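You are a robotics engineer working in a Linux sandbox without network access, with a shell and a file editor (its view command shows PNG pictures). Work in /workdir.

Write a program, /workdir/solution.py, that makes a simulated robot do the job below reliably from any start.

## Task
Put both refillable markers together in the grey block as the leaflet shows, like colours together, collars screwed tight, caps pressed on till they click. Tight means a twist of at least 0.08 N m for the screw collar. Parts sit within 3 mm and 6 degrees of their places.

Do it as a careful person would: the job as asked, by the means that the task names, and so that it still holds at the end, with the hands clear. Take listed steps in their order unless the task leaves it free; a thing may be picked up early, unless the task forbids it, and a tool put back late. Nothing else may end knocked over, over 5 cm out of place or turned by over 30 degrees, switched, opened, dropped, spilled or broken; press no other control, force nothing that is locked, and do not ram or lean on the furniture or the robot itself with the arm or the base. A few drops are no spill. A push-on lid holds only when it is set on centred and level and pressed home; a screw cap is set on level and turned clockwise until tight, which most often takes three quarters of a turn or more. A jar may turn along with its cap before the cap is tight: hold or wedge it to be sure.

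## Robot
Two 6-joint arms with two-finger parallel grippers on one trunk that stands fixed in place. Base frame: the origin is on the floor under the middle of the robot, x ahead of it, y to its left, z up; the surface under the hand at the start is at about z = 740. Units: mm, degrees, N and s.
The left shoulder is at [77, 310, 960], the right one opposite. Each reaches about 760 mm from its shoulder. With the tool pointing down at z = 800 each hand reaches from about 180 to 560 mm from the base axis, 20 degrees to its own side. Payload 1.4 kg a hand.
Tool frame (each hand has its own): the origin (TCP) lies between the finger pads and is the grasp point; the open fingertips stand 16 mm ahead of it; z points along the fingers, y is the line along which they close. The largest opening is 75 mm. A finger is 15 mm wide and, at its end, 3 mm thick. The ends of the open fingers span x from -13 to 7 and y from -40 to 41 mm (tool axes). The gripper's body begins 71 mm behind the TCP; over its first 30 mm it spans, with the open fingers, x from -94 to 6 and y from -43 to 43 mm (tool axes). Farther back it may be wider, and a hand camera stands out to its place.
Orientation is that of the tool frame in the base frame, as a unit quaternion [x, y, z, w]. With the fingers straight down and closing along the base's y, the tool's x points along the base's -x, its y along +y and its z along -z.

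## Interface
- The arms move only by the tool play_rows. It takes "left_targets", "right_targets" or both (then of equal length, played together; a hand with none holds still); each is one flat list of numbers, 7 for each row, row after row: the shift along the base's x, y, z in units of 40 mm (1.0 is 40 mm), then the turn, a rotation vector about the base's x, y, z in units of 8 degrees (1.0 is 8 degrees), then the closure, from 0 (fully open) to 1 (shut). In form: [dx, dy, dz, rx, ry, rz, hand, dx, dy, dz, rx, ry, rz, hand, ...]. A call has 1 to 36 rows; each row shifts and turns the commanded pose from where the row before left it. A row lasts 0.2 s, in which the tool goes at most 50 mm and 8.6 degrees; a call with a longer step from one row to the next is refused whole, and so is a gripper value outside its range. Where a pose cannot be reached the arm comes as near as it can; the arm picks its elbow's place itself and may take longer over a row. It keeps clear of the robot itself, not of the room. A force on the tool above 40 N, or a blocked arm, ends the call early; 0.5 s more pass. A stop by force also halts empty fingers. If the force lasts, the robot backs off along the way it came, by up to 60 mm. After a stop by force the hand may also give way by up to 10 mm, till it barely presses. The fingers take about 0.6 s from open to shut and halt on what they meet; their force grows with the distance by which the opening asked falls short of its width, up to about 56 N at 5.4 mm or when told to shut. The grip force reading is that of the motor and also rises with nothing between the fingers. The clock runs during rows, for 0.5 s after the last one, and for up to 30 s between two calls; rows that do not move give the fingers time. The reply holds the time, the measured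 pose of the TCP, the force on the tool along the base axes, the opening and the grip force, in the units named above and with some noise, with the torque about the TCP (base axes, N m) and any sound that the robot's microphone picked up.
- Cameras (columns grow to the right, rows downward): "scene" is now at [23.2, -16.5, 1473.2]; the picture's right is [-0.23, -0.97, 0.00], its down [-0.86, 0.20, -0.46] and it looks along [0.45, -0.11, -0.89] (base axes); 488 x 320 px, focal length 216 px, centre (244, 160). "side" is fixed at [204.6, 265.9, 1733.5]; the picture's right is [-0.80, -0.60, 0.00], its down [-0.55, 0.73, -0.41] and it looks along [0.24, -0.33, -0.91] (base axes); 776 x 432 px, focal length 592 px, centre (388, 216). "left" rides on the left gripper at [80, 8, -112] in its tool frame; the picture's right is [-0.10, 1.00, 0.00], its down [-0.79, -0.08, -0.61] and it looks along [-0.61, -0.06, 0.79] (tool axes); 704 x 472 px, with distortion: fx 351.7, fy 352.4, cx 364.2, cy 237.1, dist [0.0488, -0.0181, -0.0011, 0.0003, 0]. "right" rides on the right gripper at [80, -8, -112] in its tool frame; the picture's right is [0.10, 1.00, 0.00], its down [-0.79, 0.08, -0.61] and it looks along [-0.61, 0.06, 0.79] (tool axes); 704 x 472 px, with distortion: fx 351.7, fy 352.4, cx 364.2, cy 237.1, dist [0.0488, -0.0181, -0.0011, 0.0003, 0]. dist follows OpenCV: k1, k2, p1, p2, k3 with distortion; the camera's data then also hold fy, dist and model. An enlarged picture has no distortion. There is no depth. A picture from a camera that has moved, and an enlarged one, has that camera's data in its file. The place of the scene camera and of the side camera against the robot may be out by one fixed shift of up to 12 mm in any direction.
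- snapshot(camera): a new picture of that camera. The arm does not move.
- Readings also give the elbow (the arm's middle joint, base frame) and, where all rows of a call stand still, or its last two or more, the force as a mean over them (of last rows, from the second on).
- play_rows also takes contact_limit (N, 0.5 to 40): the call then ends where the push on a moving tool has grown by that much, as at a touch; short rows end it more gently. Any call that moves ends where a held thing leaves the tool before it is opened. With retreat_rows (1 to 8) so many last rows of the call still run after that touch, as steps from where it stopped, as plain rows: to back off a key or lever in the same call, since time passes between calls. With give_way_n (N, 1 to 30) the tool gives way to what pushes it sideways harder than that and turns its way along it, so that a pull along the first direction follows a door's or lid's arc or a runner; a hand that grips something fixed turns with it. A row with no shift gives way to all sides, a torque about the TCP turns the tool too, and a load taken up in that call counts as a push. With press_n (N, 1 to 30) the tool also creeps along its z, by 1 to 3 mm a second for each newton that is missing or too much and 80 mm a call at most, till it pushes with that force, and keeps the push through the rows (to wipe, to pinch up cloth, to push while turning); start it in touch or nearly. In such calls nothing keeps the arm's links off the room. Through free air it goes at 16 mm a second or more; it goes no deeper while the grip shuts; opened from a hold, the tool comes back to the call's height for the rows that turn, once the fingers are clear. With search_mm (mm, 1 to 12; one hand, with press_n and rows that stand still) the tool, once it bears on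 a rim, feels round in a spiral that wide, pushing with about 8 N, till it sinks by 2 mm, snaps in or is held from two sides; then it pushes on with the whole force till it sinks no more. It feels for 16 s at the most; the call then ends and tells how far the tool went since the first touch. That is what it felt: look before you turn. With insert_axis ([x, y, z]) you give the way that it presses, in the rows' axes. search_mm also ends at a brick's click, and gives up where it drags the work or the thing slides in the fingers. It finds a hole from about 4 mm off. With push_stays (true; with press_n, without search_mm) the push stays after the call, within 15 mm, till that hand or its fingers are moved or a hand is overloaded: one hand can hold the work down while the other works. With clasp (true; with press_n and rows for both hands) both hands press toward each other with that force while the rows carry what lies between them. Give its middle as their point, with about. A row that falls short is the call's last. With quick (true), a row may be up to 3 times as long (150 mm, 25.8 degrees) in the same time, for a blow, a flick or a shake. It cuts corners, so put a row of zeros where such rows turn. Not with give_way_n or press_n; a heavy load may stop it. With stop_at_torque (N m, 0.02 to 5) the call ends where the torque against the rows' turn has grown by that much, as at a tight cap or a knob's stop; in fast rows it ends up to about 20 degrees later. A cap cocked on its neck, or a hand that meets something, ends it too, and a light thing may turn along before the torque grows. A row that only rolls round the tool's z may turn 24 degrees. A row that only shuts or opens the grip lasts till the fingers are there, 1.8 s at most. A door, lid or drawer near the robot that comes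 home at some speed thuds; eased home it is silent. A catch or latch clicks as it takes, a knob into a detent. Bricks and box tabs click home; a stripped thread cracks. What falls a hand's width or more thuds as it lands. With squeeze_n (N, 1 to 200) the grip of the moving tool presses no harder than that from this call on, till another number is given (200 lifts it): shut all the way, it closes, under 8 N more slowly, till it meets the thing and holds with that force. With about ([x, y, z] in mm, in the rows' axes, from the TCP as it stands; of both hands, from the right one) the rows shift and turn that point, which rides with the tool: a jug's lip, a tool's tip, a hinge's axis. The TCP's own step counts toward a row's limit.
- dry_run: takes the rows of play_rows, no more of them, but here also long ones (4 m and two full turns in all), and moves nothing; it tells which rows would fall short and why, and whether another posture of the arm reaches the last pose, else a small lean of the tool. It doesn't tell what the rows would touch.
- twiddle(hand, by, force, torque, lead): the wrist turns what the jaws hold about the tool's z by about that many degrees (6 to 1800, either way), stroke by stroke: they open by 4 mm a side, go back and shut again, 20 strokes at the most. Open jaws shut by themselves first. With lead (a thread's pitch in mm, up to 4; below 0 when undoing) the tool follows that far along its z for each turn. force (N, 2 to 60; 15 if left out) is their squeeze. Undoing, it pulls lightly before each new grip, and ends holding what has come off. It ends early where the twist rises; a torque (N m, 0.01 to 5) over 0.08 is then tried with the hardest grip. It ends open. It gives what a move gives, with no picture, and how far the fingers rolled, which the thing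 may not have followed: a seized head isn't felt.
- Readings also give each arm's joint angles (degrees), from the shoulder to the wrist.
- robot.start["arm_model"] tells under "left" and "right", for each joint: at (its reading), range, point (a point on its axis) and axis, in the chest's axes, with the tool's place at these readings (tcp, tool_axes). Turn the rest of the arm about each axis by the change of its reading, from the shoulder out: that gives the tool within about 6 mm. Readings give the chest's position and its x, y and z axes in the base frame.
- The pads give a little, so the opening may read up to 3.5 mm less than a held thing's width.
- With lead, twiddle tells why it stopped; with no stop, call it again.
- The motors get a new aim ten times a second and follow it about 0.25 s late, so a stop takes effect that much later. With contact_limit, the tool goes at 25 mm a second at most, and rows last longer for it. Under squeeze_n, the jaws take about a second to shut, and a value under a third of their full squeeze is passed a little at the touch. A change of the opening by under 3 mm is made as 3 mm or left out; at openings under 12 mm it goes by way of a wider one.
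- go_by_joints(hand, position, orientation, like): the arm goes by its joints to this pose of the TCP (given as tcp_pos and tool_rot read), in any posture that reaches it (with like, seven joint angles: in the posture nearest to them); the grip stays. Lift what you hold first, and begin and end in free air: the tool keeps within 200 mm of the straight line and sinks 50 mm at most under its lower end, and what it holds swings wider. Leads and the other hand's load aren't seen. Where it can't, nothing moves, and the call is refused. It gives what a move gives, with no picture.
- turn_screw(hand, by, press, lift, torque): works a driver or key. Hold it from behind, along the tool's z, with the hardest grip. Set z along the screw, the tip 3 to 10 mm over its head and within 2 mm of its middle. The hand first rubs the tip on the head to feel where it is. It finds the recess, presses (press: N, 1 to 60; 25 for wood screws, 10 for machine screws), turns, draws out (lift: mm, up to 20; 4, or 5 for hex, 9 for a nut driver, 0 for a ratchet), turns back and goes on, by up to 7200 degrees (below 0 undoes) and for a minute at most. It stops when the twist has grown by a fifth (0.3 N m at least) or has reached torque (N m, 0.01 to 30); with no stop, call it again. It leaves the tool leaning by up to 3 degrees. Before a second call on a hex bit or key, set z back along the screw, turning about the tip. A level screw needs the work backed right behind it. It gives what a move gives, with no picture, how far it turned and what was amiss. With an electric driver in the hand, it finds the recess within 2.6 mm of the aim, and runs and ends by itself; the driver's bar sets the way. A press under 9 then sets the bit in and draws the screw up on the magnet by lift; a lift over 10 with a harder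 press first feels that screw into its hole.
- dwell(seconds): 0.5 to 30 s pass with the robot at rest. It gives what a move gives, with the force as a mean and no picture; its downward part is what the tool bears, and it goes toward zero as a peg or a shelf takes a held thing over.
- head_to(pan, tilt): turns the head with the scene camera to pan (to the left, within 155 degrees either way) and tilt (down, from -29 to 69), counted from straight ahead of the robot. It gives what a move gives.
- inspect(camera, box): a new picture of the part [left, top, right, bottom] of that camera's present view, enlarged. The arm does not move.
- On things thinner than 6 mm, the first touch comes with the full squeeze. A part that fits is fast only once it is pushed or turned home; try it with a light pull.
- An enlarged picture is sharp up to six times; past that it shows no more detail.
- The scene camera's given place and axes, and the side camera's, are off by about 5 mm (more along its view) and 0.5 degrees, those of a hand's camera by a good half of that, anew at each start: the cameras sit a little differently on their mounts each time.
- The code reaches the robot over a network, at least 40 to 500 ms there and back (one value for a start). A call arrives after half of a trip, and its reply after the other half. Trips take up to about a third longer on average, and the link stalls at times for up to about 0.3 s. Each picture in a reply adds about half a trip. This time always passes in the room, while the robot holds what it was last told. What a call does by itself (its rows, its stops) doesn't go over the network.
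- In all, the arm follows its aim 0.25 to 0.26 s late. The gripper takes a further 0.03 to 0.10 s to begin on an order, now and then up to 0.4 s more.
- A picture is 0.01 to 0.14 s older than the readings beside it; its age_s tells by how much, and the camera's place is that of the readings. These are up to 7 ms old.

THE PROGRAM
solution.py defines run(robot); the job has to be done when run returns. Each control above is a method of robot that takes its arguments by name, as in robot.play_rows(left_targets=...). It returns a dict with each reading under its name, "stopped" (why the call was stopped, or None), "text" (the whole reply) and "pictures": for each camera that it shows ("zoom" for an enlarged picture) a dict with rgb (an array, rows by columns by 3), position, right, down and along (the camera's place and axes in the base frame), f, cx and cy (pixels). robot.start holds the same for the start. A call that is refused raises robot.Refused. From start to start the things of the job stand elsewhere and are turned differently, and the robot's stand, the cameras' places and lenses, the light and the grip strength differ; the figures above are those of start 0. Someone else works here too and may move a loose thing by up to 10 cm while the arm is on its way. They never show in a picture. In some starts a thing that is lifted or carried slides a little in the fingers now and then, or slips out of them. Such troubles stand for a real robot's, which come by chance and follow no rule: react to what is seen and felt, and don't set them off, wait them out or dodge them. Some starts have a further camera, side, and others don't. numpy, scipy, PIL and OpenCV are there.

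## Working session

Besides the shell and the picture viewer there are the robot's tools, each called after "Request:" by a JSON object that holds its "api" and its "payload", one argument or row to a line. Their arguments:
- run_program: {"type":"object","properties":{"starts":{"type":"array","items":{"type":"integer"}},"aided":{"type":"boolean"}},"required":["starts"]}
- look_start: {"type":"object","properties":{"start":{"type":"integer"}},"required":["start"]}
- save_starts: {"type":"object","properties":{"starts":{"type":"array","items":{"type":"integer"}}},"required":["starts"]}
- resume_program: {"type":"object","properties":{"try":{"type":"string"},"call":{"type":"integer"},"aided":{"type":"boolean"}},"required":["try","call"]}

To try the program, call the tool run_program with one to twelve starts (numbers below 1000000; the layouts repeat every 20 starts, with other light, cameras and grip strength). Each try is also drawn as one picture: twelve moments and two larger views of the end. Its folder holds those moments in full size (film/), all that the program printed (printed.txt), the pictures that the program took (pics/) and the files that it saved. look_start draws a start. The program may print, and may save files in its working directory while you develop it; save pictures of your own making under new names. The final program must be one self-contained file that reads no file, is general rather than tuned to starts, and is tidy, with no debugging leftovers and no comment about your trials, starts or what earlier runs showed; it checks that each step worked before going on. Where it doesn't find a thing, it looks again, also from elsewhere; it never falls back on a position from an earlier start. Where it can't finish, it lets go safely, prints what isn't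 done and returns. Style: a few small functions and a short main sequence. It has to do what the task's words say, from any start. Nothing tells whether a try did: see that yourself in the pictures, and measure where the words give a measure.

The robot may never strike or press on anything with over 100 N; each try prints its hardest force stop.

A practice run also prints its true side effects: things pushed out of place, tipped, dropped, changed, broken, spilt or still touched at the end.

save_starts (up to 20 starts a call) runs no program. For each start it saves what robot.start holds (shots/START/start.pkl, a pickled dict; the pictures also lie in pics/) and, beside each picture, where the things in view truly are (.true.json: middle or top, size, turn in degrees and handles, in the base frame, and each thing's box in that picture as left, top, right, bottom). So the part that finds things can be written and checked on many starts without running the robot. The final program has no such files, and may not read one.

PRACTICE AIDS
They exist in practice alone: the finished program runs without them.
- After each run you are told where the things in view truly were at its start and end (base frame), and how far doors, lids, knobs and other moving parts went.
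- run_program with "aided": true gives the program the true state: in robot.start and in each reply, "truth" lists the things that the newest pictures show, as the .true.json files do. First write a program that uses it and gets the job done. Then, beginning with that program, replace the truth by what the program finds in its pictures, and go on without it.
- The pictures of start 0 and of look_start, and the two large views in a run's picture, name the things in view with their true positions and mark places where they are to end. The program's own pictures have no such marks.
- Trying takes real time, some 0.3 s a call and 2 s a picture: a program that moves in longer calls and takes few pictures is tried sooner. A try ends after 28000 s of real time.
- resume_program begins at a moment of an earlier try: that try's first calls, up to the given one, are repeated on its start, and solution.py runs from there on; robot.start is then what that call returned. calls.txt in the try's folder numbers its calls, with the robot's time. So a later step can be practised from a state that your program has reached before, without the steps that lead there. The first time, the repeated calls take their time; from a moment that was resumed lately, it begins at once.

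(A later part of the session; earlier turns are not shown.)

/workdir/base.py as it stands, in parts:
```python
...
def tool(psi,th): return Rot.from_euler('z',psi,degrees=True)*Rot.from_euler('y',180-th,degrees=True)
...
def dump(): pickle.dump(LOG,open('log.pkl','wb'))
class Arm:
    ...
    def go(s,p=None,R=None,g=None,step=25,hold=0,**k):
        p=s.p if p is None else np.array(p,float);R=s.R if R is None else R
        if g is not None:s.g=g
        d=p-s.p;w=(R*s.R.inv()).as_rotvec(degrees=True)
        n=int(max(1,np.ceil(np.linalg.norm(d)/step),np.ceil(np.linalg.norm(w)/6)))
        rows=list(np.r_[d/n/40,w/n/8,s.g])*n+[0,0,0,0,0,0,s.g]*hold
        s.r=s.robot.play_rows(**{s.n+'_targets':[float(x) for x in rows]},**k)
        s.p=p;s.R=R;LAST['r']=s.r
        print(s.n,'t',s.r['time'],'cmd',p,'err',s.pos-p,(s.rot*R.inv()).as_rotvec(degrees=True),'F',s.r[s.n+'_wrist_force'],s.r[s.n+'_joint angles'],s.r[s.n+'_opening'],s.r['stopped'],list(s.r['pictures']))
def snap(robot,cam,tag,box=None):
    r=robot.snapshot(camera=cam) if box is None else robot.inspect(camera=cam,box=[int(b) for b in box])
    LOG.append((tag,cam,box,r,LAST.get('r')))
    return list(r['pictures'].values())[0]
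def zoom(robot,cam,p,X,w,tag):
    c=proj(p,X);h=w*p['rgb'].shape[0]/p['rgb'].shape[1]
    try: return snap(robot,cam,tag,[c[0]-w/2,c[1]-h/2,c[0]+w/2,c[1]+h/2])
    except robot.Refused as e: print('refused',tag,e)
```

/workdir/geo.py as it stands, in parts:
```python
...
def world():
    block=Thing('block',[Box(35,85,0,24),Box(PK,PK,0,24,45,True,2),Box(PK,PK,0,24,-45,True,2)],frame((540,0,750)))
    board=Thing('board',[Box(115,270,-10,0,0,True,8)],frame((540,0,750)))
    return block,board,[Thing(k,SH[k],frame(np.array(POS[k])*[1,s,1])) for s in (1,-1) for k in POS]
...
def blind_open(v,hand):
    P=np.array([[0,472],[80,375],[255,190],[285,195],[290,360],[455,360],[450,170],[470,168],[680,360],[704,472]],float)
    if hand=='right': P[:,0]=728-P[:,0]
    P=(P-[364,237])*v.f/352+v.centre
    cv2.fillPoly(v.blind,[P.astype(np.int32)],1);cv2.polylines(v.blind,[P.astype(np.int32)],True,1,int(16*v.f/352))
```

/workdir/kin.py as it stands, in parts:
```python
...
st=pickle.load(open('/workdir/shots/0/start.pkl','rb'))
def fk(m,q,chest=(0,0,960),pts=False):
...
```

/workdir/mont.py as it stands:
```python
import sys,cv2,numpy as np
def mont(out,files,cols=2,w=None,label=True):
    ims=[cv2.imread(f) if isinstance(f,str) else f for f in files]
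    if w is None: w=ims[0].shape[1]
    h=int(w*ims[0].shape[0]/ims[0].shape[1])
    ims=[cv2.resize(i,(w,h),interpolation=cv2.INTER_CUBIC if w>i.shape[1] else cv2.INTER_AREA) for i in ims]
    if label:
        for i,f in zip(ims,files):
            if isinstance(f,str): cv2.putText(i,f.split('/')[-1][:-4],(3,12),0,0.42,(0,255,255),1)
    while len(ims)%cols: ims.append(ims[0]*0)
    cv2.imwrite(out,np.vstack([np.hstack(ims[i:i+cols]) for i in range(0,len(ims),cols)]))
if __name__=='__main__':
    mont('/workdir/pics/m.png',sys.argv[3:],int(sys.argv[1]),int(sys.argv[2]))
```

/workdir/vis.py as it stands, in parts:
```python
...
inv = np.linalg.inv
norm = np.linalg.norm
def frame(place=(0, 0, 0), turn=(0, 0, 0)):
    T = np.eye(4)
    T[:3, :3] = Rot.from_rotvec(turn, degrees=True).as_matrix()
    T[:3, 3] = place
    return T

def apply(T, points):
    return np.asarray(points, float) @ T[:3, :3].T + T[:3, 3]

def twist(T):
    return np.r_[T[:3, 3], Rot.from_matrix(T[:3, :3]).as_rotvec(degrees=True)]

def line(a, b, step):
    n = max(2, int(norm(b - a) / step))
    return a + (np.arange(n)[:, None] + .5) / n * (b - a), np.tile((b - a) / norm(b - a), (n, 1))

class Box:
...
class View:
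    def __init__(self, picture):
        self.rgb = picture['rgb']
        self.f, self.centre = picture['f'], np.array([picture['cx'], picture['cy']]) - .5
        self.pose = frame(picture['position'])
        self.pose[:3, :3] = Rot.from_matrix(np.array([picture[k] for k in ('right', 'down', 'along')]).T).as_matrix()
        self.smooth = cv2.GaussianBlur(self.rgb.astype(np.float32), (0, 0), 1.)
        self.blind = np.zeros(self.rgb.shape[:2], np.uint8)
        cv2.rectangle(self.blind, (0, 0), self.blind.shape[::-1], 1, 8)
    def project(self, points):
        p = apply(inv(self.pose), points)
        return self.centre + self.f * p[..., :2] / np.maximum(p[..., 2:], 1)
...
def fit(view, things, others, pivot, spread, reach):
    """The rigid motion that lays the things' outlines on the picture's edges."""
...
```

View /workdir/pics/m.png

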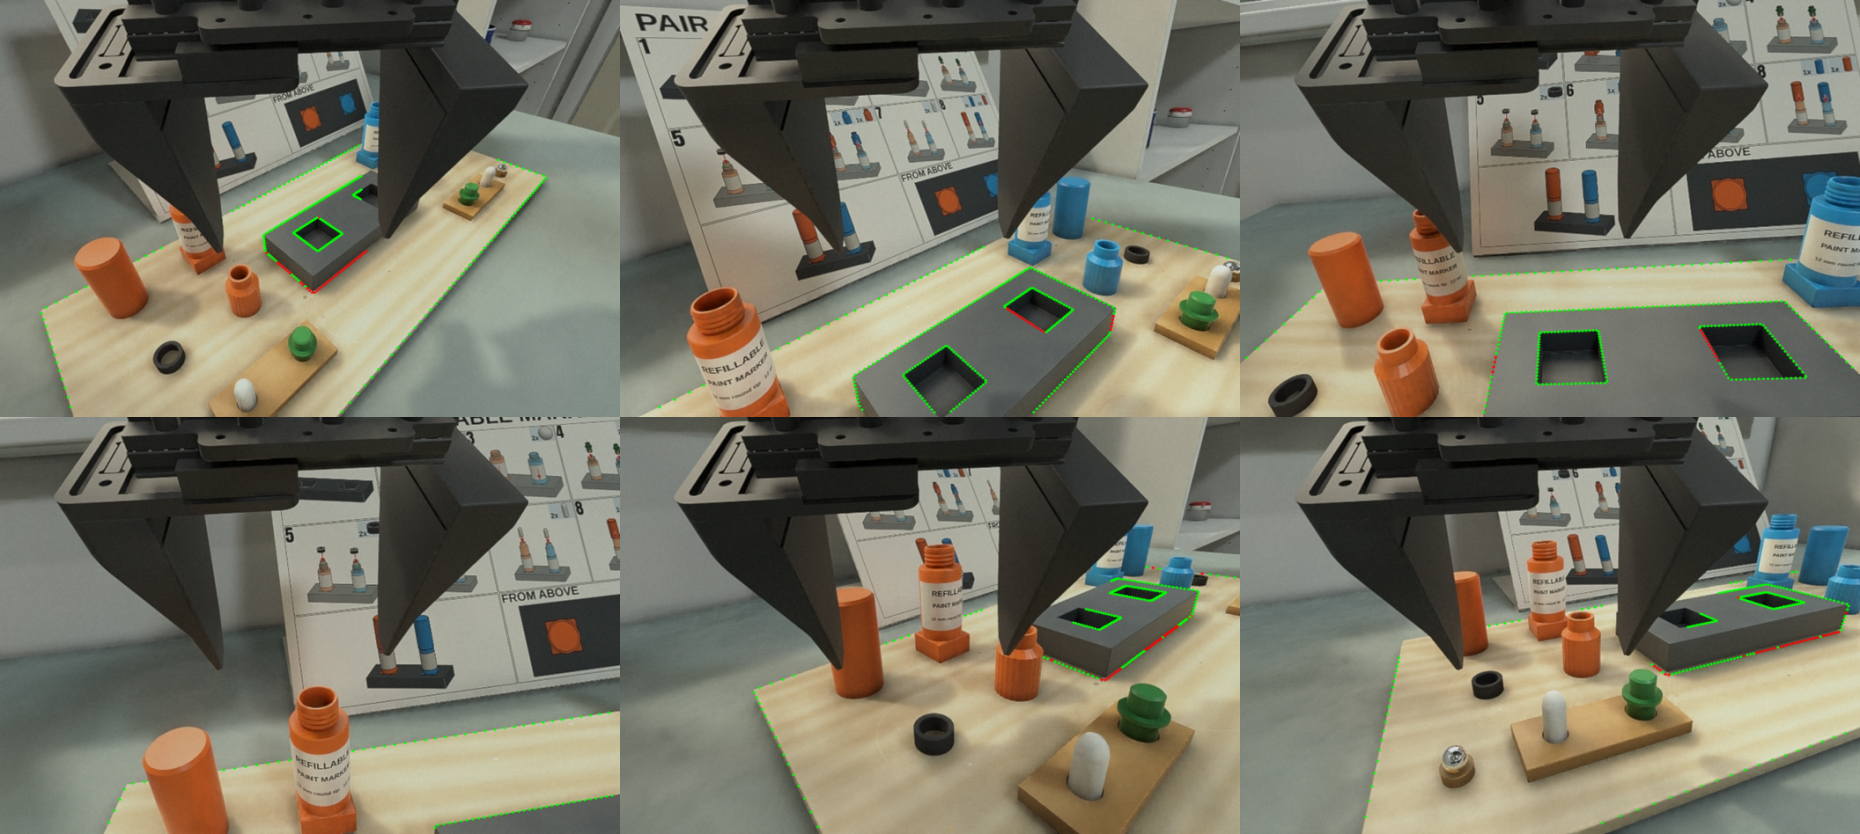

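```bash
cd /workdir; cat > t4.py <<'E'
import pickle,sys,time
from geo import *
from kin import fk,st
from mont import mont
np.set_printoptions(suppress=True,precision=2,linewidth=200)
def design(rd,cam,read):
    tcp=np.array(rd[cam+'_tcp_pos'])
    _,_,P,A=fk(st['arm_model'][cam],rd[cam+'_joint angles'],pts=True)
    cols=[np.r_[np.cross(a,tcp-p)*np.pi/180,a] for p,a in zip(P,A) if norm(a)>.5]
    cols+=[np.r_[a,0,0,0] for a in read[:3,:3].T]+[np.r_[np.cross(a,tcp-read[:3,3])*np.pi/180,a] for a in read[:3,:3].T]
    for j,c in ((1,1),(3,2),(4,3),(5,4)):
        cols.append(cols[c]*np.cross((P[6]+tcp)/2-P[j],[0,0,-1])@A[j]/400)
    return np.array(cols).T
SP=np.r_[[2]*6,[2]*3,[.3]*3,[1]*4]
def solve(D,Y):
    if not D: return np.zeros(len(SP))
    W=np.tile([1/.4]*3+[1/.1]*3,len(D));A=np.vstack(D)*W[:,None];y=np.hstack(Y)*W
    return np.linalg.solve(A.T@A+np.diag(1/SP**2),A.T@y)
def predict(rd,cam,read,x):
    tcp=np.array(rd[cam+'_tcp_pos']);e=design(rd,cam,read)@x
    return frame(tcp+e[:3],e[3:])@frame(-tcp)@read
if __name__=='__main__':
  block,board,parts=world();views=[]
  for run in (3,8,10):
    L=pickle.load(open(f'runs/004_start{run}/log.pkl','rb'))
    for hand in ('left','right'):
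      D=[];Y=[];I=[]
      for i,(tag,cam,box,r,rd) in enumerate(L):
        if tag!='c' or cam!=hand or i in (15,35): continue
        v=View(r['pictures']['zoom']);blind_open(v,cam);read=v.pose.copy()
        v.pose=predict(rd,cam,read,solve(D,Y))
        for reach,sp in ((45,[8,8,8,4,4,4]),(6,[8,8,8,4,4,4])) if not D else ((10,[3,3,3,1,1,1]),(3,[3,3,3,1,1,1])):
            M,q=fit(v,[block,board],parts+[block],v.pose,sp,reach);v.pose=inv(M)@v.pose
        tcp=np.array(rd[cam+'_tcp_pos']);E=v.pose@inv(read)
        if q>.7: D.append(design(rd,cam,read));Y.append(np.r_[apply(E,tcp)-tcp,twist(E)[3:]]);I.append((i,q));views.append((run,i,v))
        else: print('bad',run,i,q)
      x=solve(D,Y);print(run,hand,x)
      res=np.array([y-d@x for d,y in zip(D,Y)]);print(' rms',res.std(0))
      if run==10:
        for i,r in zip(I,res): print('   ',i[0],'%.2f'%i[1],r)
  pickle.dump(views,open('views.pkl','wb'))
E
python3 t4.py
```

```text
Traceback (most recent call last):
  File "/workdir/t4.py", line 31, in <module>
    v.pose=predict(rd,cam,read,solve(D,Y))
           ~~~~~~~^^^^^^^^^^^^^^^^^^^^^^^^
  File "/workdir/t4.py", line 20, in predict
    tcp=np.array(rd[cam+'_tcp_pos']);e=design(rd,cam,read)@x
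                                       ~~~~~~^^^^^^^^^^^^^
  File "/workdir/t4.py", line 12, in design
    cols.append(cols[c]*np.cross((P[6]+tcp)/2-P[j],[0,0,-1])@A[j]/400)
                ~~~~~~~^~~~~~~~~~~~~~~~~~~~~~~~~~~~~~~~~~~~~
ValueError: operands could not be broadcast together with shapes (6,) (3,) 
```

```bash
cd /workdir; sed -i 's|cols\[c\]\*np.cross((P\[6\]+tcp)/2-P\[j\],\[0,0,-1\])@A\[j\]/400|cols[c]*(np.cross((P[6]+tcp)/2-P[j],[0,0,-1])@A[j])/400|' t4.py; python3 t4.py
```

```text
3 left [-0.51 -2.15  1.11 -0.97 -0.43  4.44  0.48 -1.69  2.59  0.13 -0.09 -0.22  0.91  0.25  1.27  1.59]
 rms [1.06 1.2  1.16 0.13 0.14 0.15]
3 right [ 0.38 -2.38  1.51 -1.43  0.86 -0.56  0.15 -0.54  5.75  0.23 -0.13 -0.14  0.93 -0.14  1.75  1.72]
 rms [0.81 1.1  1.32 0.16 0.22 0.18]
8 left [-0.52  1.22 -1.46  1.81 -0.31 -2.76  2.42  0.71  0.96  0.3  -0.13 -0.16 -0.39  0.51  2.37 -0.02]
 rms [0.85 1.34 1.07 0.22 0.23 0.22]
bad 8 40 0.6690647482014388
8 right [ 0.46 -0.89  0.15 -0.15  1.58 -1.55 -1.83  0.69  4.44  0.47 -0.02  0.06  0.41 -0.07  2.65  1.75]
 rms [0.7  0.76 1.   0.15 0.13 0.16]
10 left [ 0.22 -3.6   2.05 -2.14  0.27  2.24 -1.41 -2.59  9.12  0.05 -0.04 -0.05  1.41 -0.03  1.35  2.07]
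 rms [1.09 1.59 1.47 0.2  0.17 0.18]
    5 0.85 [ 0.92 -1.12 -2.22 -0.02  0.    0.08]
    6 0.93 [-1.87 -1.19  3.32  0.52  0.22  0.38]
    7 0.93 [-0.31 -0.92 -0.05  0.03 -0.15 -0.06]
    8 0.86 [-0.9   0.37  0.21  0.09 -0.14  0.07]
    9 0.93 [-0.05 -0.76 -0.82  0.06 -0.13 -0.03]
    10 1.00 [-0.53  0.91  0.69  0.14  0.02  0.18]
    11 0.96 [-0.49  1.25  1.35  0.09  0.01  0.09]
    12 0.90 [-2.55 -2.55 -0.95  0.29 -0.36 -0.1 ]
    13 0.98 [-0.24  1.8  -1.69 -0.18 -0.09 -0.05]
    14 0.94 [-1.31  0.09 -0.95 -0.08 -0.22  0.03]
    16 0.95 [-0.42 -1.57 -0.4  -0.17 -0.37 -0.14]
    17 0.97 [-0.17  4.63  1.45 -0.04  0.1   0.3 ]
    18 0.90 [-2.03  1.71  1.99  0.17  0.25  0.14]
    19 0.80 [ 0.53  1.6  -0.54 -0.21 -0.2   0.15]
    20 0.73 [ 1.43  0.05 -0.96 -0.31 -0.02 -0.2 ]
    21 0.85 [ 1.11  0.16  0.48 -0.29  0.13 -0.2 ]
    22 0.83 [ 0.77 -0.15 -0.09 -0.21  0.1  -0.34]
    23 0.83 [ 0.38 -0.96 -2.86 -0.04 -0.01 -0.04]
    24 0.86 [ 1.01 -1.1   1.18  0.05  0.13 -0.26]
bad 10 27 0.2663316582914573
bad 10 28 0.25412541254125415
bad 10 29 0.27699530516431925
bad 10 30 0.4966442953020134
bad 10 31 0.23383084577114427
bad 10 32 0.3413793103448276
bad 10 33 0.37410071942446044
bad 10 34 0.2777777777777778
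bad 10 36 0.3691275167785235
bad 10 37 0.3448275862068966
10 right [ 0.26 -6.41  5.75 -5.43  1.22  1.54  8.04 -2.8  -6.92  0.23  0.49 -0.07  2.03 -1.39  2.82  2.43]
 rms [2.13 1.56 2.21 0.24 0.23 0.29]
    25 0.82 [-0.04  1.45 -2.64  0.01 -0.21  0.14]
    26 0.87 [-2.7   1.75  4.18 -0.52  0.15 -0.41]
    38 0.88 [-3.33 -2.44  1.66 -0.17  0.27 -0.11]
    39 0.81 [-1.73 -1.85 -1.07  0.07 -0.48 -0.58]
    40 0.74 [ 4.26 -1.04 -0.86  0.32  0.26  0.22]
    41 0.78 [ 1.23 -1.69 -0.31  0.29  0.03  0.15]
    42 0.86 [-0.62 -0.49 -0.37  0.15 -0.02  0.28]
    43 0.86 [-0.35  1.08 -3.15 -0.02 -0.22  0.22]
    44 0.85 [ 0.3   1.55  2.14 -0.09  0.02  0.18]
```

```bash
cd /workdir; cat > t5.py <<'E'
import pickle,sys,time
from geo import *
np.set_printoptions(suppress=True,precision=3,linewidth=200)
views=pickle.load(open('views.pkl','rb'))
names='bx by bottom pk pky boardx boardy boardz f aspect cx cy k1'.split()
def deform(P,g):
    Q=P-[540,0,750];o=Q.copy()
    board=(abs(Q[:,0])>100)|(abs(Q[:,1])>200);pk=(abs(Q[:,0])<25)&(abs(Q[:,1])<75);bl=~board&~pk
    o[bl,0]*=1+g[0]/35;o[bl,1]*=1+g[1]/85;o[bl,2]+=g[2]*(1-Q[bl,2]/24)
    s=np.sign(Q[pk,1]);o[pk,0]*=1+g[3]/17;o[pk,1]=(Q[pk,1]-45*s)*(1+g[3]/17)+s*(45+g[4])
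    o[board,0]*=1+g[5]/115;o[board,1]*=1+g[6]/270;o[board,2]+=g[7]
    return o+[540,0,750]
for run in (3,8,10):
  for free in ([2,3,4,5,6,7],[0,1,2,3,5,6,7,8,9,10,11,12]):
    H=0;b=0;ss=0;n=0
    for r,i,v in views:
        if r!=run: continue
        px,nn,res,tr,P=v.dbg;k=(abs(res)<1.9)&(tr>.3);P=P[k];nn=nn[k];res=res[k]
        def pr(x,g):
            p=apply(inv(v.pose@frame(x[:3],x[3:])),deform(P,g));u=p[:,:2]/p[:,2:]
            return (((v.f+g[8])*u*[1,1+g[9]/100]*(1+g[12]/100*(u**2).sum(1,keepdims=True))+g[10:12])*nn).sum(1)
        z=np.zeros(19);p0=pr(z[:6],z[6:]);J=np.stack([(pr(d[:6],d[6:])-p0)/.01 for d in .01*np.eye(19)],1)
        A=J[:,:6];B=J[:,6:][:,free];Pm=lambda Y:Y-A@np.linalg.lstsq(A,Y,rcond=None)[0]
        B=Pm(B);res=Pm(res);H=H+B.T@B;b=b+B.T@res;ss+=res@res;n+=len(res)
    g=np.linalg.solve(H,b);print(run,{names[k]:round(float(a),2) for k,a in zip(free,g)},(ss/n)**.5,((ss-g@b)/n)**.5)
E
python3 t5.py
```

```text
3 {'bottom': 0.23, 'pk': -0.25, 'pky': 0.14, 'boardx': -0.02, 'boardy': 0.03, 'boardz': 0.06} 0.4658920654144986 0.40560289618234413
3 {'bx': -0.13, 'by': -0.17, 'bottom': -1.16, 'pk': -0.31, 'boardx': -0.0, 'boardy': -0.11, 'boardz': -1.25, 'f': -0.87, 'aspect': -4.0, 'cx': 0.93, 'cy': 2.25, 'k1': -0.19} 0.4658920654144986 0.38808812445336277
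8 {'bottom': 0.16, 'pk': -0.23, 'pky': 0.18, 'boardx': -0.1, 'boardy': 0.2, 'boardz': 0.02} 0.45886682809018176 0.40393371762562086
8 {'bx': -0.17, 'by': -0.22, 'bottom': -1.26, 'pk': -0.31, 'boardx': -0.25, 'boardy': -0.09, 'boardz': -1.27, 'f': -0.98, 'aspect': -4.31, 'cx': 0.17, 'cy': 3.71, 'k1': -0.17} 0.45886682809018176 0.3857601638368539
10 {'bottom': 0.2, 'pk': -0.29, 'pky': 0.18, 'boardx': 0.21, 'boardy': 0.55, 'boardz': 0.06} 0.5193009786794675 0.46011012452811306
10 {'bx': -0.19, 'by': -0.26, 'bottom': -1.27, 'pk': -0.38, 'boardx': -0.04, 'boardy': -0.24, 'boardz': -1.39, 'f': -0.36, 'aspect': -5.04, 'cx': 0.43, 'cy': 3.63, 'k1': -0.17} 0.5193009786794675 0.44631274647669583
```

```bash
cd /workdir; sed -i 's/^PK=17/PK=16.75/' geo.py; python3 - <<'E'
s=open('t5.py').read()
s=s.replace("for run in (3,8,10):","""block,board,parts=world()
gam=float(sys.argv[1])
for r,i,v in views:
    v.smooth=cv2.GaussianBlur(((v.rgb/255)**gam*255).astype(np.float32),(0,0),1.)
    M,q=fit(v,[block,board],parts+[block],v.pose,[3,3,3,1,1,1],1);v.pose=inv(M)@v.pose
for run in (3,8,10):""").replace("([2,3,4,5,6,7],[0,1,2,3,5,6,7,8,9,10,11,12])","([0,1,2,3,5,6,7],[0,1,2,3,5,6,7,8,10,11,12])")
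open('t5.py','w').write(s)
E
for g in 1 1.6 2.2; do echo gamma $g; python3 t5.py $g; done
python3 - <<'E'
import pickle,numpy as np
np.set_printoptions(linewidth=200)
from geo import *
views=pickle.load(open('views.pkl','rb'))
for r,i,v in views:
    if i==13:
        p=v.project([[575,45,774]])[0].astype(int);print(r,p);print(v.rgb[p[1]-7:p[1]+8,p[0]].T)
E
```

```text
gamma 1
3 {'bx': -0.21, 'by': -0.2, 'bottom': 0.04, 'pk': -0.08, 'boardx': -0.34, 'boardy': -0.45, 'boardz': -0.05} 0.3960161814193073 0.38697380788344776
3 {'bx': -0.09, 'by': -0.2, 'bottom': -0.22, 'pk': -0.06, 'boardx': 0.08, 'boardy': 0.24, 'boardz': -0.18, 'f': -3.29, 'cx': 0.42, 'cy': -8.34, 'k1': -0.09} 0.3960161814193073 0.3796005249001668
8 {'bx': -0.25, 'by': -0.27, 'bottom': 0.05, 'pk': -0.07, 'boardx': -0.59, 'boardy': -0.68, 'boardz': -0.03} 0.40722790695814787 0.39337153363313343
8 {'bx': -0.14, 'by': -0.27, 'bottom': -0.21, 'pk': -0.07, 'boardx': -0.16, 'boardy': 0.11, 'boardz': -0.11, 'f': -3.76, 'cx': -0.23, 'cy': -8.77, 'k1': -0.08} 0.40722790695814787 0.3835499573721917
10 {'bx': -0.24, 'by': -0.27, 'bottom': 0.08, 'pk': -0.14, 'boardx': -0.26, 'boardy': -0.25, 'boardz': 0.01} 0.4650801498846415 0.44890174176354924
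10 {'bx': -0.16, 'by': -0.28, 'bottom': -0.1, 'pk': -0.13, 'boardx': 0.02, 'boardy': 0.12, 'boardz': -0.09, 'f': -2.56, 'cx': 0.18, 'cy': -7.73, 'k1': -0.01} 0.4650801498846415 0.4445826305403422
gamma 1.6
3 {'bx': -0.21, 'by': -0.2, 'bottom': -0.04, 'pk': -0.05, 'boardx': -0.4, 'boardy': -0.56, 'boardz': -0.03} 0.3966826966955751 0.3889313265914543
3 {'bx': -0.1, 'by': -0.2, 'bottom': -0.29, 'pk': -0.04, 'boardx': 0.02, 'boardy': 0.14, 'boardz': -0.17, 'f': -2.99, 'cx': 0.45, 'cy': -7.92, 'k1': -0.11} 0.3966826966955751 0.3819224692295397
8 {'bx': -0.25, 'by': -0.25, 'bottom': 0.02, 'pk': -0.05, 'boardx': -0.59, 'boardy': -0.66, 'boardz': -0.02} 0.40640057763801474 0.3928656668373782
8 {'bx': -0.14, 'by': -0.25, 'bottom': -0.22, 'pk': -0.04, 'boardx': -0.17, 'boardy': 0.11, 'boardz': -0.11, 'f': -3.23, 'cx': -0.14, 'cy': -7.91, 'k1': -0.11} 0.40640057763801474 0.3844526457676387
10 {'bx': -0.23, 'by': -0.29, 'bottom': 0.06, 'pk': -0.09, 'boardx': -0.35, 'boardy': -0.44, 'boardz': 0.05} 0.44367288485903594 0.43296276847072407
10 {'bx': -0.14, 'by': -0.3, 'bottom': -0.1, 'pk': -0.08, 'boardx': -0.03, 'boardy': -0.01, 'boardz': -0.07, 'f': -1.78, 'cx': 0.0, 'cy': -6.59, 'k1': -0.07} 0.44367288485903594 0.42902637362729146
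gamma 2.2
3 {'bx': -0.2, 'by': -0.21, 'bottom': -0.06, 'pk': -0.03, 'boardx': -0.42, 'boardy': -0.68, 'boardz': -0.0} 0.3977718051565155 0.3900354748219807
3 {'bx': -0.09, 'by': -0.21, 'bottom': -0.3, 'pk': -0.01, 'boardx': -0.03, 'boardy': -0.05, 'boardz': -0.13, 'f': -2.85, 'cx': 0.47, 'cy': -7.58, 'k1': -0.09} 0.3977718051565155 0.38369816794976264
8 {'bx': -0.23, 'by': -0.22, 'bottom': 0.03, 'pk': -0.02, 'boardx': -0.57, 'boardy': -0.68, 'boardz': -0.02} 0.40802195086358073 0.3949486664495516
8 {'bx': -0.13, 'by': -0.23, 'bottom': -0.19, 'pk': -0.02, 'boardx': -0.18, 'boardy': 0.05, 'boardz': -0.11, 'f': -3.18, 'cx': -0.04, 'cy': -7.55, 'k1': -0.1} 0.40802195086358073 0.38754707148735573
10 {'bx': -0.23, 'by': -0.28, 'bottom': -0.02, 'pk': -0.04, 'boardx': -0.35, 'boardy': -0.56, 'boardz': 0.06} 0.44389575251998614 0.43562558327048456
10 {'bx': -0.13, 'by': -0.29, 'bottom': -0.21, 'pk': -0.03, 'boardx': 0.0, 'boardy': -0.11, 'boardz': -0.07, 'f': -1.99, 'cx': -0.23, 'cy': -7.58, 'k1': -0.05} 0.44389575251998614 0.43001084652361954
3 [353 102]
[[153 154 154 152 153 153 149 202 255 246 244 244 245 247 247]
 [153 154 154 153 154 153 145 188 233 220 217 218 219 221 221]
 [156 158 158 157 157 155 139 171 205 186 182 183 183 184 184]]
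8 [331 120]
[[120 118 120 122 120 120 121 132 180 200 199 198 198 200 203]
 [121 118 121 122 121 120 120 130 176 194 192 191 191 193 195]
 [113 111 113 115 113 112 108 110 147 159 155 153 152 155 158]]
10 [360  89]
[[121 121 119 119 119 116 120 121 180 207 194 191 201 202 197]
 [127 126 124 126 126 123 126 125 175 197 182 179 188 191 188]
 [127 126 125 126 126 122 122 117 160 174 155 150 160 161 159]]
```

```bash
cd /workdir; python3 - <<'E'
import pickle,numpy as np
from geo import *
from mont import mont
views=pickle.load(open('views.pkl','rb'))
block,board,parts=world();ims=[]
for r,i,v in views:
    if (r,i) in ((3,8),(10,6),(8,18),(3,13)):
        M,q=fit(v,[block,board],parts+[block],v.pose,[3,3,3,1,1,1],1);v.pose=inv(M)@v.pose
        im=cv2.resize(v.rgb[...,::-1],None,fx=2,fy=2,interpolation=cv2.INTER_NEAREST)
        for p,n,res,t,_ in zip(*v.dbg):
            cv2.line(im,tuple(((p*2+.5)*16).astype(int)),tuple(((p*2+.5+n*res*30)*16).astype(int)),(0,0,255) if t>.3 else (255,0,0),1,cv2.LINE_AA,4)
        ims.append(im[:600][::-1,::-1].copy())
mont('pics/m.png',ims,2,980)
E
```

```text
(no output)
```

View /workdir/pics/m.png

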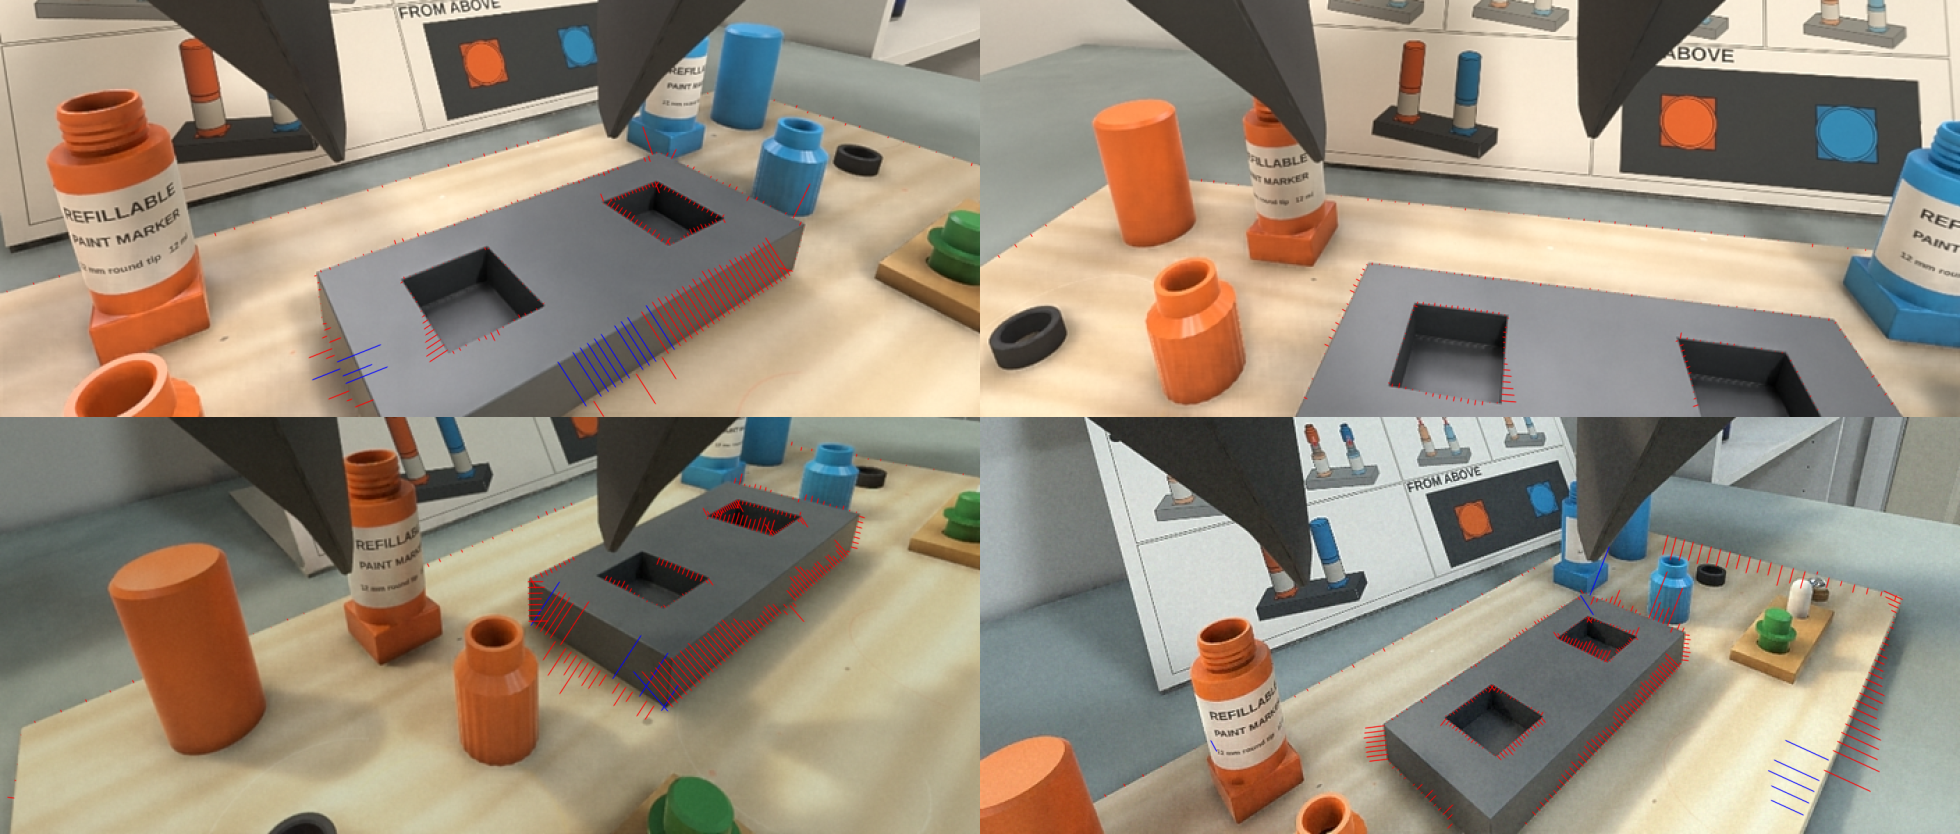

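```bash
cd /workdir; cat > t6.py <<'E'
import pickle,numpy as np
from geo import *
np.set_printoptions(suppress=True,precision=3,linewidth=200)
views=pickle.load(open('views.pkl','rb'))
block,board,parts=world()
for h,bz in ((24,0),(23,0),(22,0),(25,0),(23,1),(22,2),(25,-1)):
  block.solids[0]=Box(34.85,84.85,24-h,24);board.pose=frame((540,0,750+bz));Q=[];S=[]
  for r,i,v in views[::3]:
    p0=v.pose.copy()
    for k in range(2): M,q=fit(v,[block,board],parts+[block],v.pose,[5,5,5,2,2,2],1);v.pose=inv(M)@v.pose
    Q.append(q);S.append(np.median(abs(v.dbg[2])));v.pose=p0
  print(h,bz,np.mean(Q),np.mean(S))
import json
a=cv2.imread('runs/004_start3/pics/000_left.png');j=json.load(open('runs/004_start3/pics/000_left.json'))
v=views[0][2]
K=np.array([[j['f'],0,j['cx']-.5],[0,j['fy'],j['cy']-.5],[0,0,1]]);K2=np.array([[v.f,0,v.centre[0]],[0,v.f,v.centre[1]],[0,0,1]])
u=cv2.undistort(a,K,np.array(j['dist']),None,K2);b=v.rgb[...,::-1]
g=lambda i:cv2.cvtColor(np.ascontiguousarray(i),6)
cv2.imwrite('pics/m.png',cv2.resize(np.dstack([g(u),g(b),g(b)]),None,fx=1.5,fy=1.5))
E
python3 t6.py
```

```text
24 0 0.8985694097205394 0.14488399960235487
23 0 0.9521059676411856 0.14638051938721083
22 0 0.9765379369299343 0.1090451085356939
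25 0 0.894797338082493 0.14812977366371483
23 1 0.9290228114342365 0.18574771998303016
22 2 0.9077568899156709 0.20833862316248106
25 -1 0.8927983073093662 0.19632704244809682Traceback (most recent call last):
  File "/workdir/t6.py", line 19, in <module>
    cv2.imwrite('pics/m.png',cv2.resize(np.dstack([g(u),g(b),g(b)]),None,fx=1.5,fy=1.5))
                                        ~~~~~~~~~^^^^^^^^^^^^^^^^^^
    return _nx.concatenate(arrs, 2)
           ~~~~~~~~~~~~~~~^^^^^^^^^
ValueError: all the input array dimensions except for the concatenation axis must match exactly, but along dimension 0, the array at index 0 has size 472 and the array at index 1 has size 474
```

View /workdir/pics/m.png

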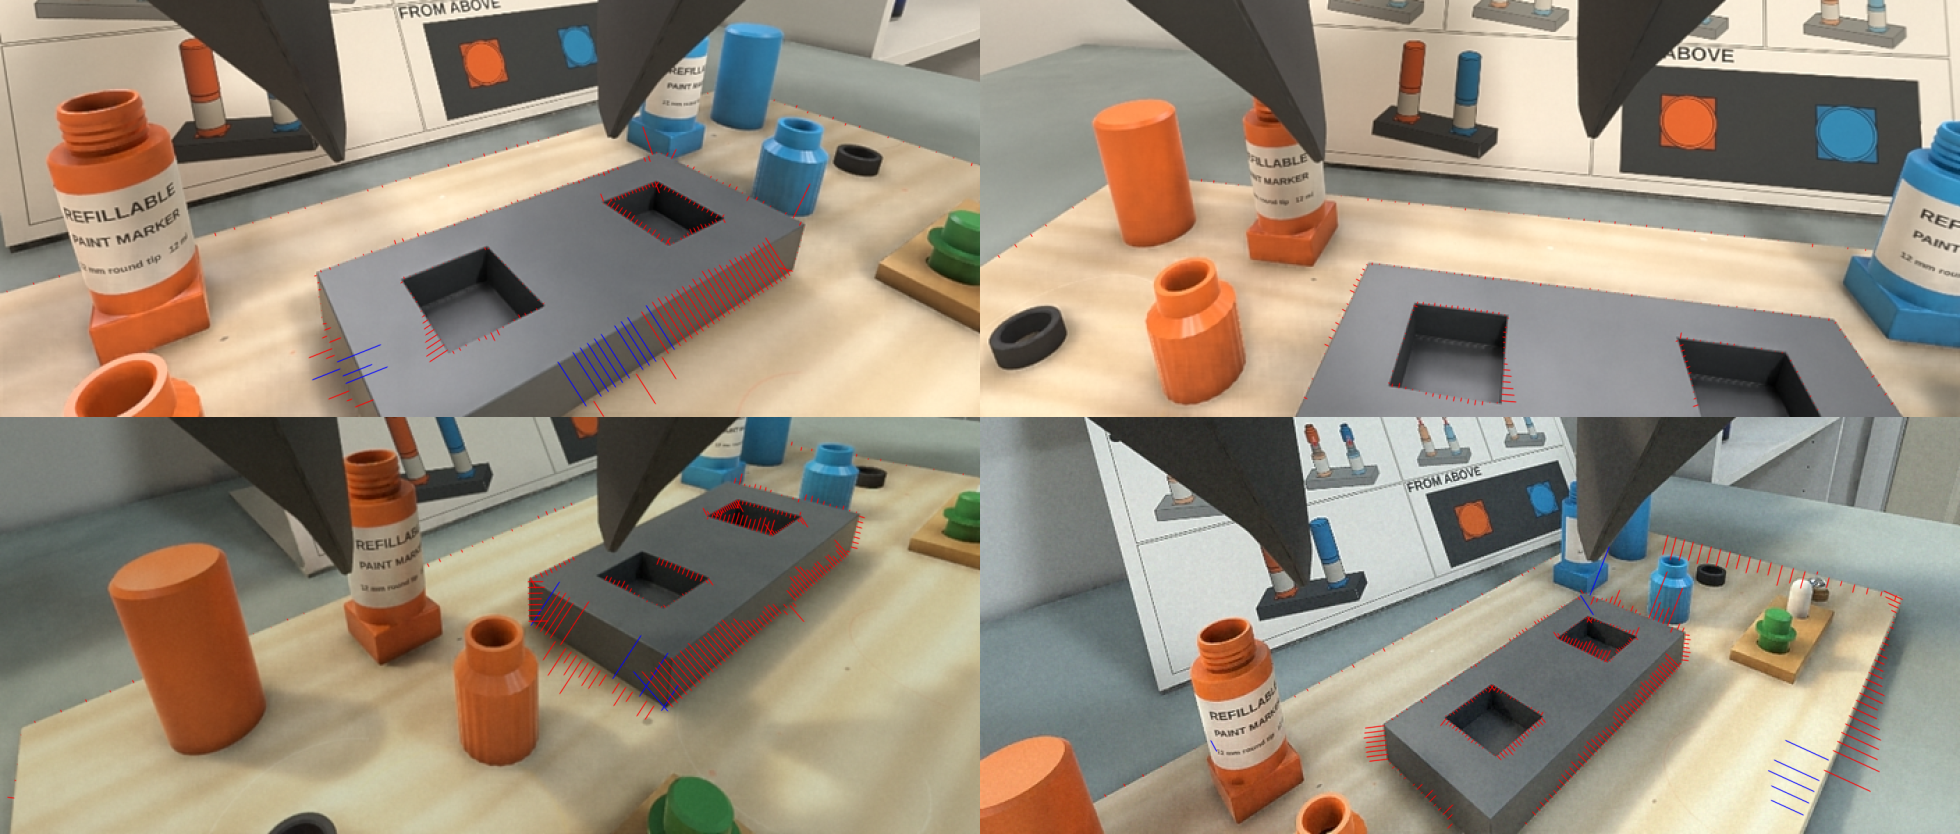

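```bash
cd /workdir; sed -i 's/Box(35,85,0,24)/Box(35,85,2,24)/' geo.py; python3 t4.py | grep -v '^    [23][0-9]'; python3 t5.py 1;  python3 t5.py 2
```

```text
3 left [-0.44 -1.78  0.64 -0.81 -0.48  4.43  1.03 -1.93  2.75  0.04 -0.04 -0.21  0.65  0.84  0.15  1.38]
 rms [0.7  1.05 0.64 0.1  0.1  0.11]
3 right [ 0.4  -1.81  1.31 -1.42  0.88 -0.6   0.13  0.66  4.96  0.09 -0.09 -0.09  0.71  0.03  0.7   1.58]
 rms [0.37 0.91 0.55 0.09 0.08 0.13]
8 left [-0.49  1.38 -1.47  1.7  -0.39 -2.8   2.56  1.48  1.09  0.21 -0.09 -0.13 -0.44  0.81  1.03  0.25]
 rms [0.6  1.17 0.55 0.12 0.1  0.14]
8 right [ 0.47 -0.45 -0.43 -0.06  1.45 -1.58 -1.92  1.11  4.37  0.4  -0.1  -0.    0.15  0.73  1.13  1.42]
 rms [0.37 0.89 0.48 0.09 0.08 0.11]
10 left [ 0.25 -3.14  1.64 -2.07  0.22  2.22 -1.2  -2.37  8.87 -0.04 -0.02 -0.03  1.16  0.46  0.24  1.9 ]
 rms [0.84 1.28 0.93 0.16 0.11 0.12]
    5 0.99 [ 0.63 -1.24 -1.46  0.06 -0.02  0.17]
    6 0.99 [-0.39 -1.76  0.87  0.19 -0.04  0.02]
    7 1.00 [-0.81 -0.33  0.46  0.08 -0.12  0.  ]
    8 1.00 [-0.47  0.34 -0.07  0.06 -0.12  0.03]
    9 1.00 [-0.5  -0.22 -0.41  0.09 -0.11  0.02]
    10 1.00 [-0.53  0.66  0.32  0.14 -0.    0.19]
    11 1.00 [-0.22  0.37  0.47  0.06 -0.13  0.08]
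    12 0.93 [-2.68 -1.89 -0.59  0.37 -0.3  -0.02]
    13 1.00 [-0.41  1.9  -1.3  -0.17 -0.11  0.03]
    14 1.00 [-0.74  0.55 -0.9  -0.23 -0.12 -0.16]
    16 1.00 [-1.26  0.1   1.1   0.   -0.16 -0.02]
    17 0.97 [-0.25  3.44  0.84 -0.08 -0.03  0.26]
    18 0.95 [-0.37 -0.23  0.19 -0.03  0.   -0.08]
    19 0.97 [ 1.05  2.   -0.43 -0.21 -0.03  0.06]
10 right [ 1.08 -5.9   3.75 -3.92  1.29  1.91  3.13 -6.95 -8.47 -0.5  -0.03 -0.18  1.99 -0.22  1.54  3.06]
 rms [1.42 2.29 1.55 0.19 0.22 0.12]
    40 0.95 [ 1.33 -0.82 -0.04  0.12  0.29  0.08]
    41 0.99 [ 1.51 -0.88  0.94  0.24  0.32  0.07]
    42 0.96 [0.91 0.2  0.52 0.2  0.26 0.15]
    43 1.00 [ 0.6   2.08 -3.53  0.04  0.07  0.06]
    44 0.91 [ 1.2   1.8   3.22 -0.11  0.26  0.13]
3 {'bx': -0.09, 'by': -0.06, 'bottom': -0.01, 'pk': -0.07, 'boardx': 0.03, 'boardy': -0.07, 'boardz': -0.14} 0.19868720276460985 0.18695138632191316
3 {'bx': -0.1, 'by': -0.05, 'bottom': 0.0, 'pk': -0.07, 'boardx': -0.03, 'boardy': -0.13, 'boardz': -0.09, 'f': -0.51, 'cx': 0.17, 'cy': 0.18, 'k1': 0.02} 0.19868720276460985 0.18604920134272826
8 {'bx': -0.09, 'by': -0.12, 'bottom': -0.06, 'pk': -0.07, 'boardx': -0.11, 'boardy': -0.26, 'boardz': -0.05} 0.2229215980968582 0.21664430758474496
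8 {'bx': -0.1, 'by': -0.11, 'bottom': -0.06, 'pk': -0.07, 'boardx': -0.17, 'boardy': -0.34, 'boardz': -0.01, 'f': -0.31, 'cx': 0.17, 'cy': 0.23, 'k1': 0.04} 0.2229215980968582 0.21612245586499915
10 {'bx': -0.15, 'by': -0.13, 'bottom': -0.11, 'pk': -0.17, 'boardx': -0.05, 'boardy': -0.14, 'boardz': -0.02} 0.2712338054094232 0.24176572131046534
10 {'bx': -0.18, 'by': -0.13, 'bottom': -0.1, 'pk': -0.17, 'boardx': -0.16, 'boardy': -0.33, 'boardz': 0.04, 'f': -0.28, 'cx': -0.0, 'cy': 0.38, 'k1': 0.1} 0.2712338054094232 0.24108751595813385
3 {'bx': -0.09, 'by': -0.07, 'bottom': -0.09, 'pk': -0.02, 'boardx': -0.06, 'boardy': -0.21, 'boardz': -0.11} 0.18099360647901178 0.17623483814335975
3 {'bx': -0.1, 'by': -0.06, 'bottom': -0.1, 'pk': -0.02, 'boardx': -0.1, 'boardy': -0.24, 'boardz': -0.07, 'f': -0.62, 'cx': 0.15, 'cy': -0.21, 'k1': 0.02} 0.18099360647901178 0.17552072426811935
8 {'bx': -0.07, 'by': -0.1, 'bottom': -0.12, 'pk': -0.02, 'boardx': -0.17, 'boardy': -0.35, 'boardz': -0.01} 0.1952138983453727 0.19071067420689178
8 {'bx': -0.09, 'by': -0.1, 'bottom': -0.09, 'pk': -0.03, 'boardx': -0.25, 'boardy': -0.49, 'boardz': 0.03, 'f': 0.23, 'cx': 0.21, 'cy': 1.1, 'k1': 0.04} 0.1952138983453727 0.18991125182288476
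10 {'bx': -0.12, 'by': -0.1, 'bottom': -0.2, 'pk': -0.05, 'boardx': -0.19, 'boardy': -0.36, 'boardz': -0.03} 0.20809808529421145 0.19935233111323808
10 {'bx': -0.14, 'by': -0.1, 'bottom': -0.18, 'pk': -0.05, 'boardx': -0.27, 'boardy': -0.49, 'boardz': 0.02, 'f': -0.13, 'cx': -0.08, 'cy': 0.46, 'k1': 0.07} 0.20809808529421145 0.19891619073461844
```

```bash
cd /workdir; sed -i "s/^        print(s.n,'t'/        if s.r['stopped']: print(s.n,'t'/" base.py; cat base.py > solution.py; cat >> solution.py <<'E'
def run(robot):
    L=Arm(robot,'left');R=Arm(robot,'right')
    R.go([330,-200,900],tool(0,0));L.go([280,200,860],tool(0,0))
    snap(robot,'left','f',[230,140,500,320])
    L.go(g=.6,hold=3);snap(robot,'left','f',[280,160,450,275])
    L.go(g=1,hold=3);snap(robot,'left','f',[280,160,450,275])
    L.go([460,130,900],tool(-35,15),g=0);snap(robot,'left','c',[0,0,704,472])
    for (x,y,z,psi,th),T in [((575,160,850,-35,35),[((610,135,792),330),((610,135,825),130)]),((530,235,830,-25,35),[((610,210,785),260),((537,135,771),170),((535,205,755),130)]),((465,190,810,-30,35),[((470,130,770),150),((470,180,770),150),((470,230,760),130)])]:
        L.go([x,y,880],tool(psi,th));L.go([x,y,z]);p=snap(robot,'left','c',[0,0,704,472])
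        E=Rot.from_rotvec([-3.3,-1,4.0],degrees=True);tcp=L.pos
        for X,w in T: zoom(robot,'left',p,E.inv().apply(np.array(X)-tcp-[0,1,2])+tcp,w,'z')
        L.go([x,y,880])
    L.go([480,10,850],tool(0,30),g=.6);snap(robot,'left','c',[0,0,704,472])
    R.go([480,-70,850],tool(85,38));p=snap(robot,'right','c',[0,0,704,472]);zoom(robot,'right',p,[480,0,865],200,'z')
    dump()
E
python3 - <<'E'
import pickle,numpy as np
from vis import *
L=pickle.load(open('runs/004_start3/log.pkl','rb'))
for r,i,v in pickle.load(open('views.pkl','rb')):
    if r==3 and i in (16,18,19,21):
        E=v.pose@inv(View(L[i][3]['pictures']['zoom']).pose);t=np.array(L[i][4]['left_tcp_pos']);print(apply(E,t)-t,twist(E)[3:])
E
```

```text
[-0.25114649  0.17856359  0.16103291] [-2.63808221  0.98307025  4.00866584]
[-0.89610125 -0.72083301 -0.30797666] [-2.76177625  0.919493    3.86777101]
[-0.32790676  0.93560483  0.24763925] [-2.7815126   0.68185032  4.12901769]
[1.00693636 0.12570812 0.59684658] [-3.31293083  0.07913669  3.78039573]
```

```bash
cd /workdir; sed -i 's/\[-3.3,-1,4.0\]/[-2.8,.8,4.0]/; s/-\[0,1,2\]//' solution.py
```

```text
(no output)
```

Request:
{"api": "run_program", "payload": {
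  "starts": [3]
}}

```text
start 3: the program ran to its end; ended at 39 s after 34 calls; force stops 0; side effects: none; picture: runs/005_start3/film.png
truly, at the start (base frame, mm): marker barrel middle [610.0, 135.0, 792.0], turned -90.0 degrees; mixing ball middle [470.0, 230.0, 760.0], turned -90.0 degrees; paint valve middle [470.0, 130.0, 765.0], turned -90.0 degrees; foam ring middle [535.0, 205.0, 755.0], turned -90.0 degrees; felt nib middle [470.0, 180.0, 767.0], turned -90.0 degrees; marker barrel middle [610.0, -135.0, 792.0], turned -90.0 degrees; mixing ball middle [470.0, -230.0, 760.0], turned -90.0 degrees; paint valve middle [470.0, -130.0, 765.0], turned -90.0 degrees; foam ring middle [535.0, -205.0, 755.0], turned -90.0 degrees; felt nib middle [470.0, -180.0, 767.0], turned -90.0 degrees; screw collar middle [537.0, 135.0, 771.0], turned -90.0 degrees; marker cap middle [610.0, 210.0, 782.0], turned -90.0 degrees; screw collar middle [537.0, -135.0, 771.0], turned -90.0 degrees; marker cap middle [610.0, -210.0, 782.0], turned -90.0 degrees
truly, at the end (base frame, mm): marker barrel middle [610.0, 135.0, 792.0], turned -90.0 degrees; mixing ball middle [470.0, 230.0, 760.0], turned -90.0 degrees; paint valve middle [470.0, 130.0, 765.0], turned -90.0 degrees; foam ring middle [535.0, 205.0, 755.0], turned -90.0 degrees; felt nib middle [470.0, 180.0, 767.0], turned -90.0 degrees; marker barrel middle [610.0, -135.0, 792.0], turned -90.0 degrees; mixing ball middle [470.0, -230.0, 760.0], turned -90.0 degrees; paint valve middle [470.0, -130.0, 765.0], turned -90.0 degrees; foam ring middle [535.0, -205.0, 755.0], turned -90.0 degrees; felt nib middle [470.0, -180.0, 767.0], turned -90.0 degrees; screw collar middle [537.0,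 135.0, 771.0], turned -90.0 degrees; marker cap middle [610.0, 210.0, 782.0], turned -90.0 degrees; screw collar middle [537.0, -135.0, 771.0], turned -90.0 degrees; marker cap middle [610.0, -210.0, 782.0], turned -90.0 degrees; filling block middle [540.0, 0.0, 762.0], turned -90.0 degrees; marker ware board middle [540.0, 0.0, 749.0], turned -90.0 degrees
```

```bash
cd /workdir; sed -i 's/cv2.GaussianBlur(self.rgb.astype(np.float32), (0, 0), 1.)/cv2.GaussianBlur(np.float32((self.rgb \/ 255) ** 1.5 * 255), (0, 0), 1.)/' vis.py; cat > t7.py <<'E'
import pickle,sys,time
from geo import *
from mont import mont
np.set_printoptions(suppress=True,precision=2,linewidth=200)
block,board,parts=world()
L=pickle.load(open('runs/005_start3/log.pkl','rb'))
V=[]
for i,(tag,cam,box,r,rd) in enumerate(L):
    v=View(r['pictures']['zoom']);v.read=v.pose.copy();tcp=np.array(rd[cam+'_tcp_pos']);v.rd=rd
    if tag=='c':
        blind_open(v,cam)
        if cam=='left': v.pose=frame(tcp,[-2.8,.8,4])@frame(-tcp)@v.pose
        for reach in (40 if cam=='right' else 15,3):
            M,q=fit(v,[block,board],parts+[block],v.pose,[8,8,8,4,4,4],reach);v.pose=inv(M)@v.pose
        print(i,q,len(v.dbg[0]));pose=v.pose
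    elif tag=='z': v.pose=pose
    V.append(v)
pickle.dump(V,open('views5.pkl','wb'))
mont('pics/m.png',[v.rgb[::-1,::-1,::-1].copy() for v,l in zip(V,L) if l[0]!='c'],3,640)
E
python3 t7.py
```

```text
3 1.0 297
4 0.8746268656716418 335
7 0.9225589225589226 297
11 0.9403669724770642 218
15 0.9936708860759493 316
16 0.9596273291925466 322
```

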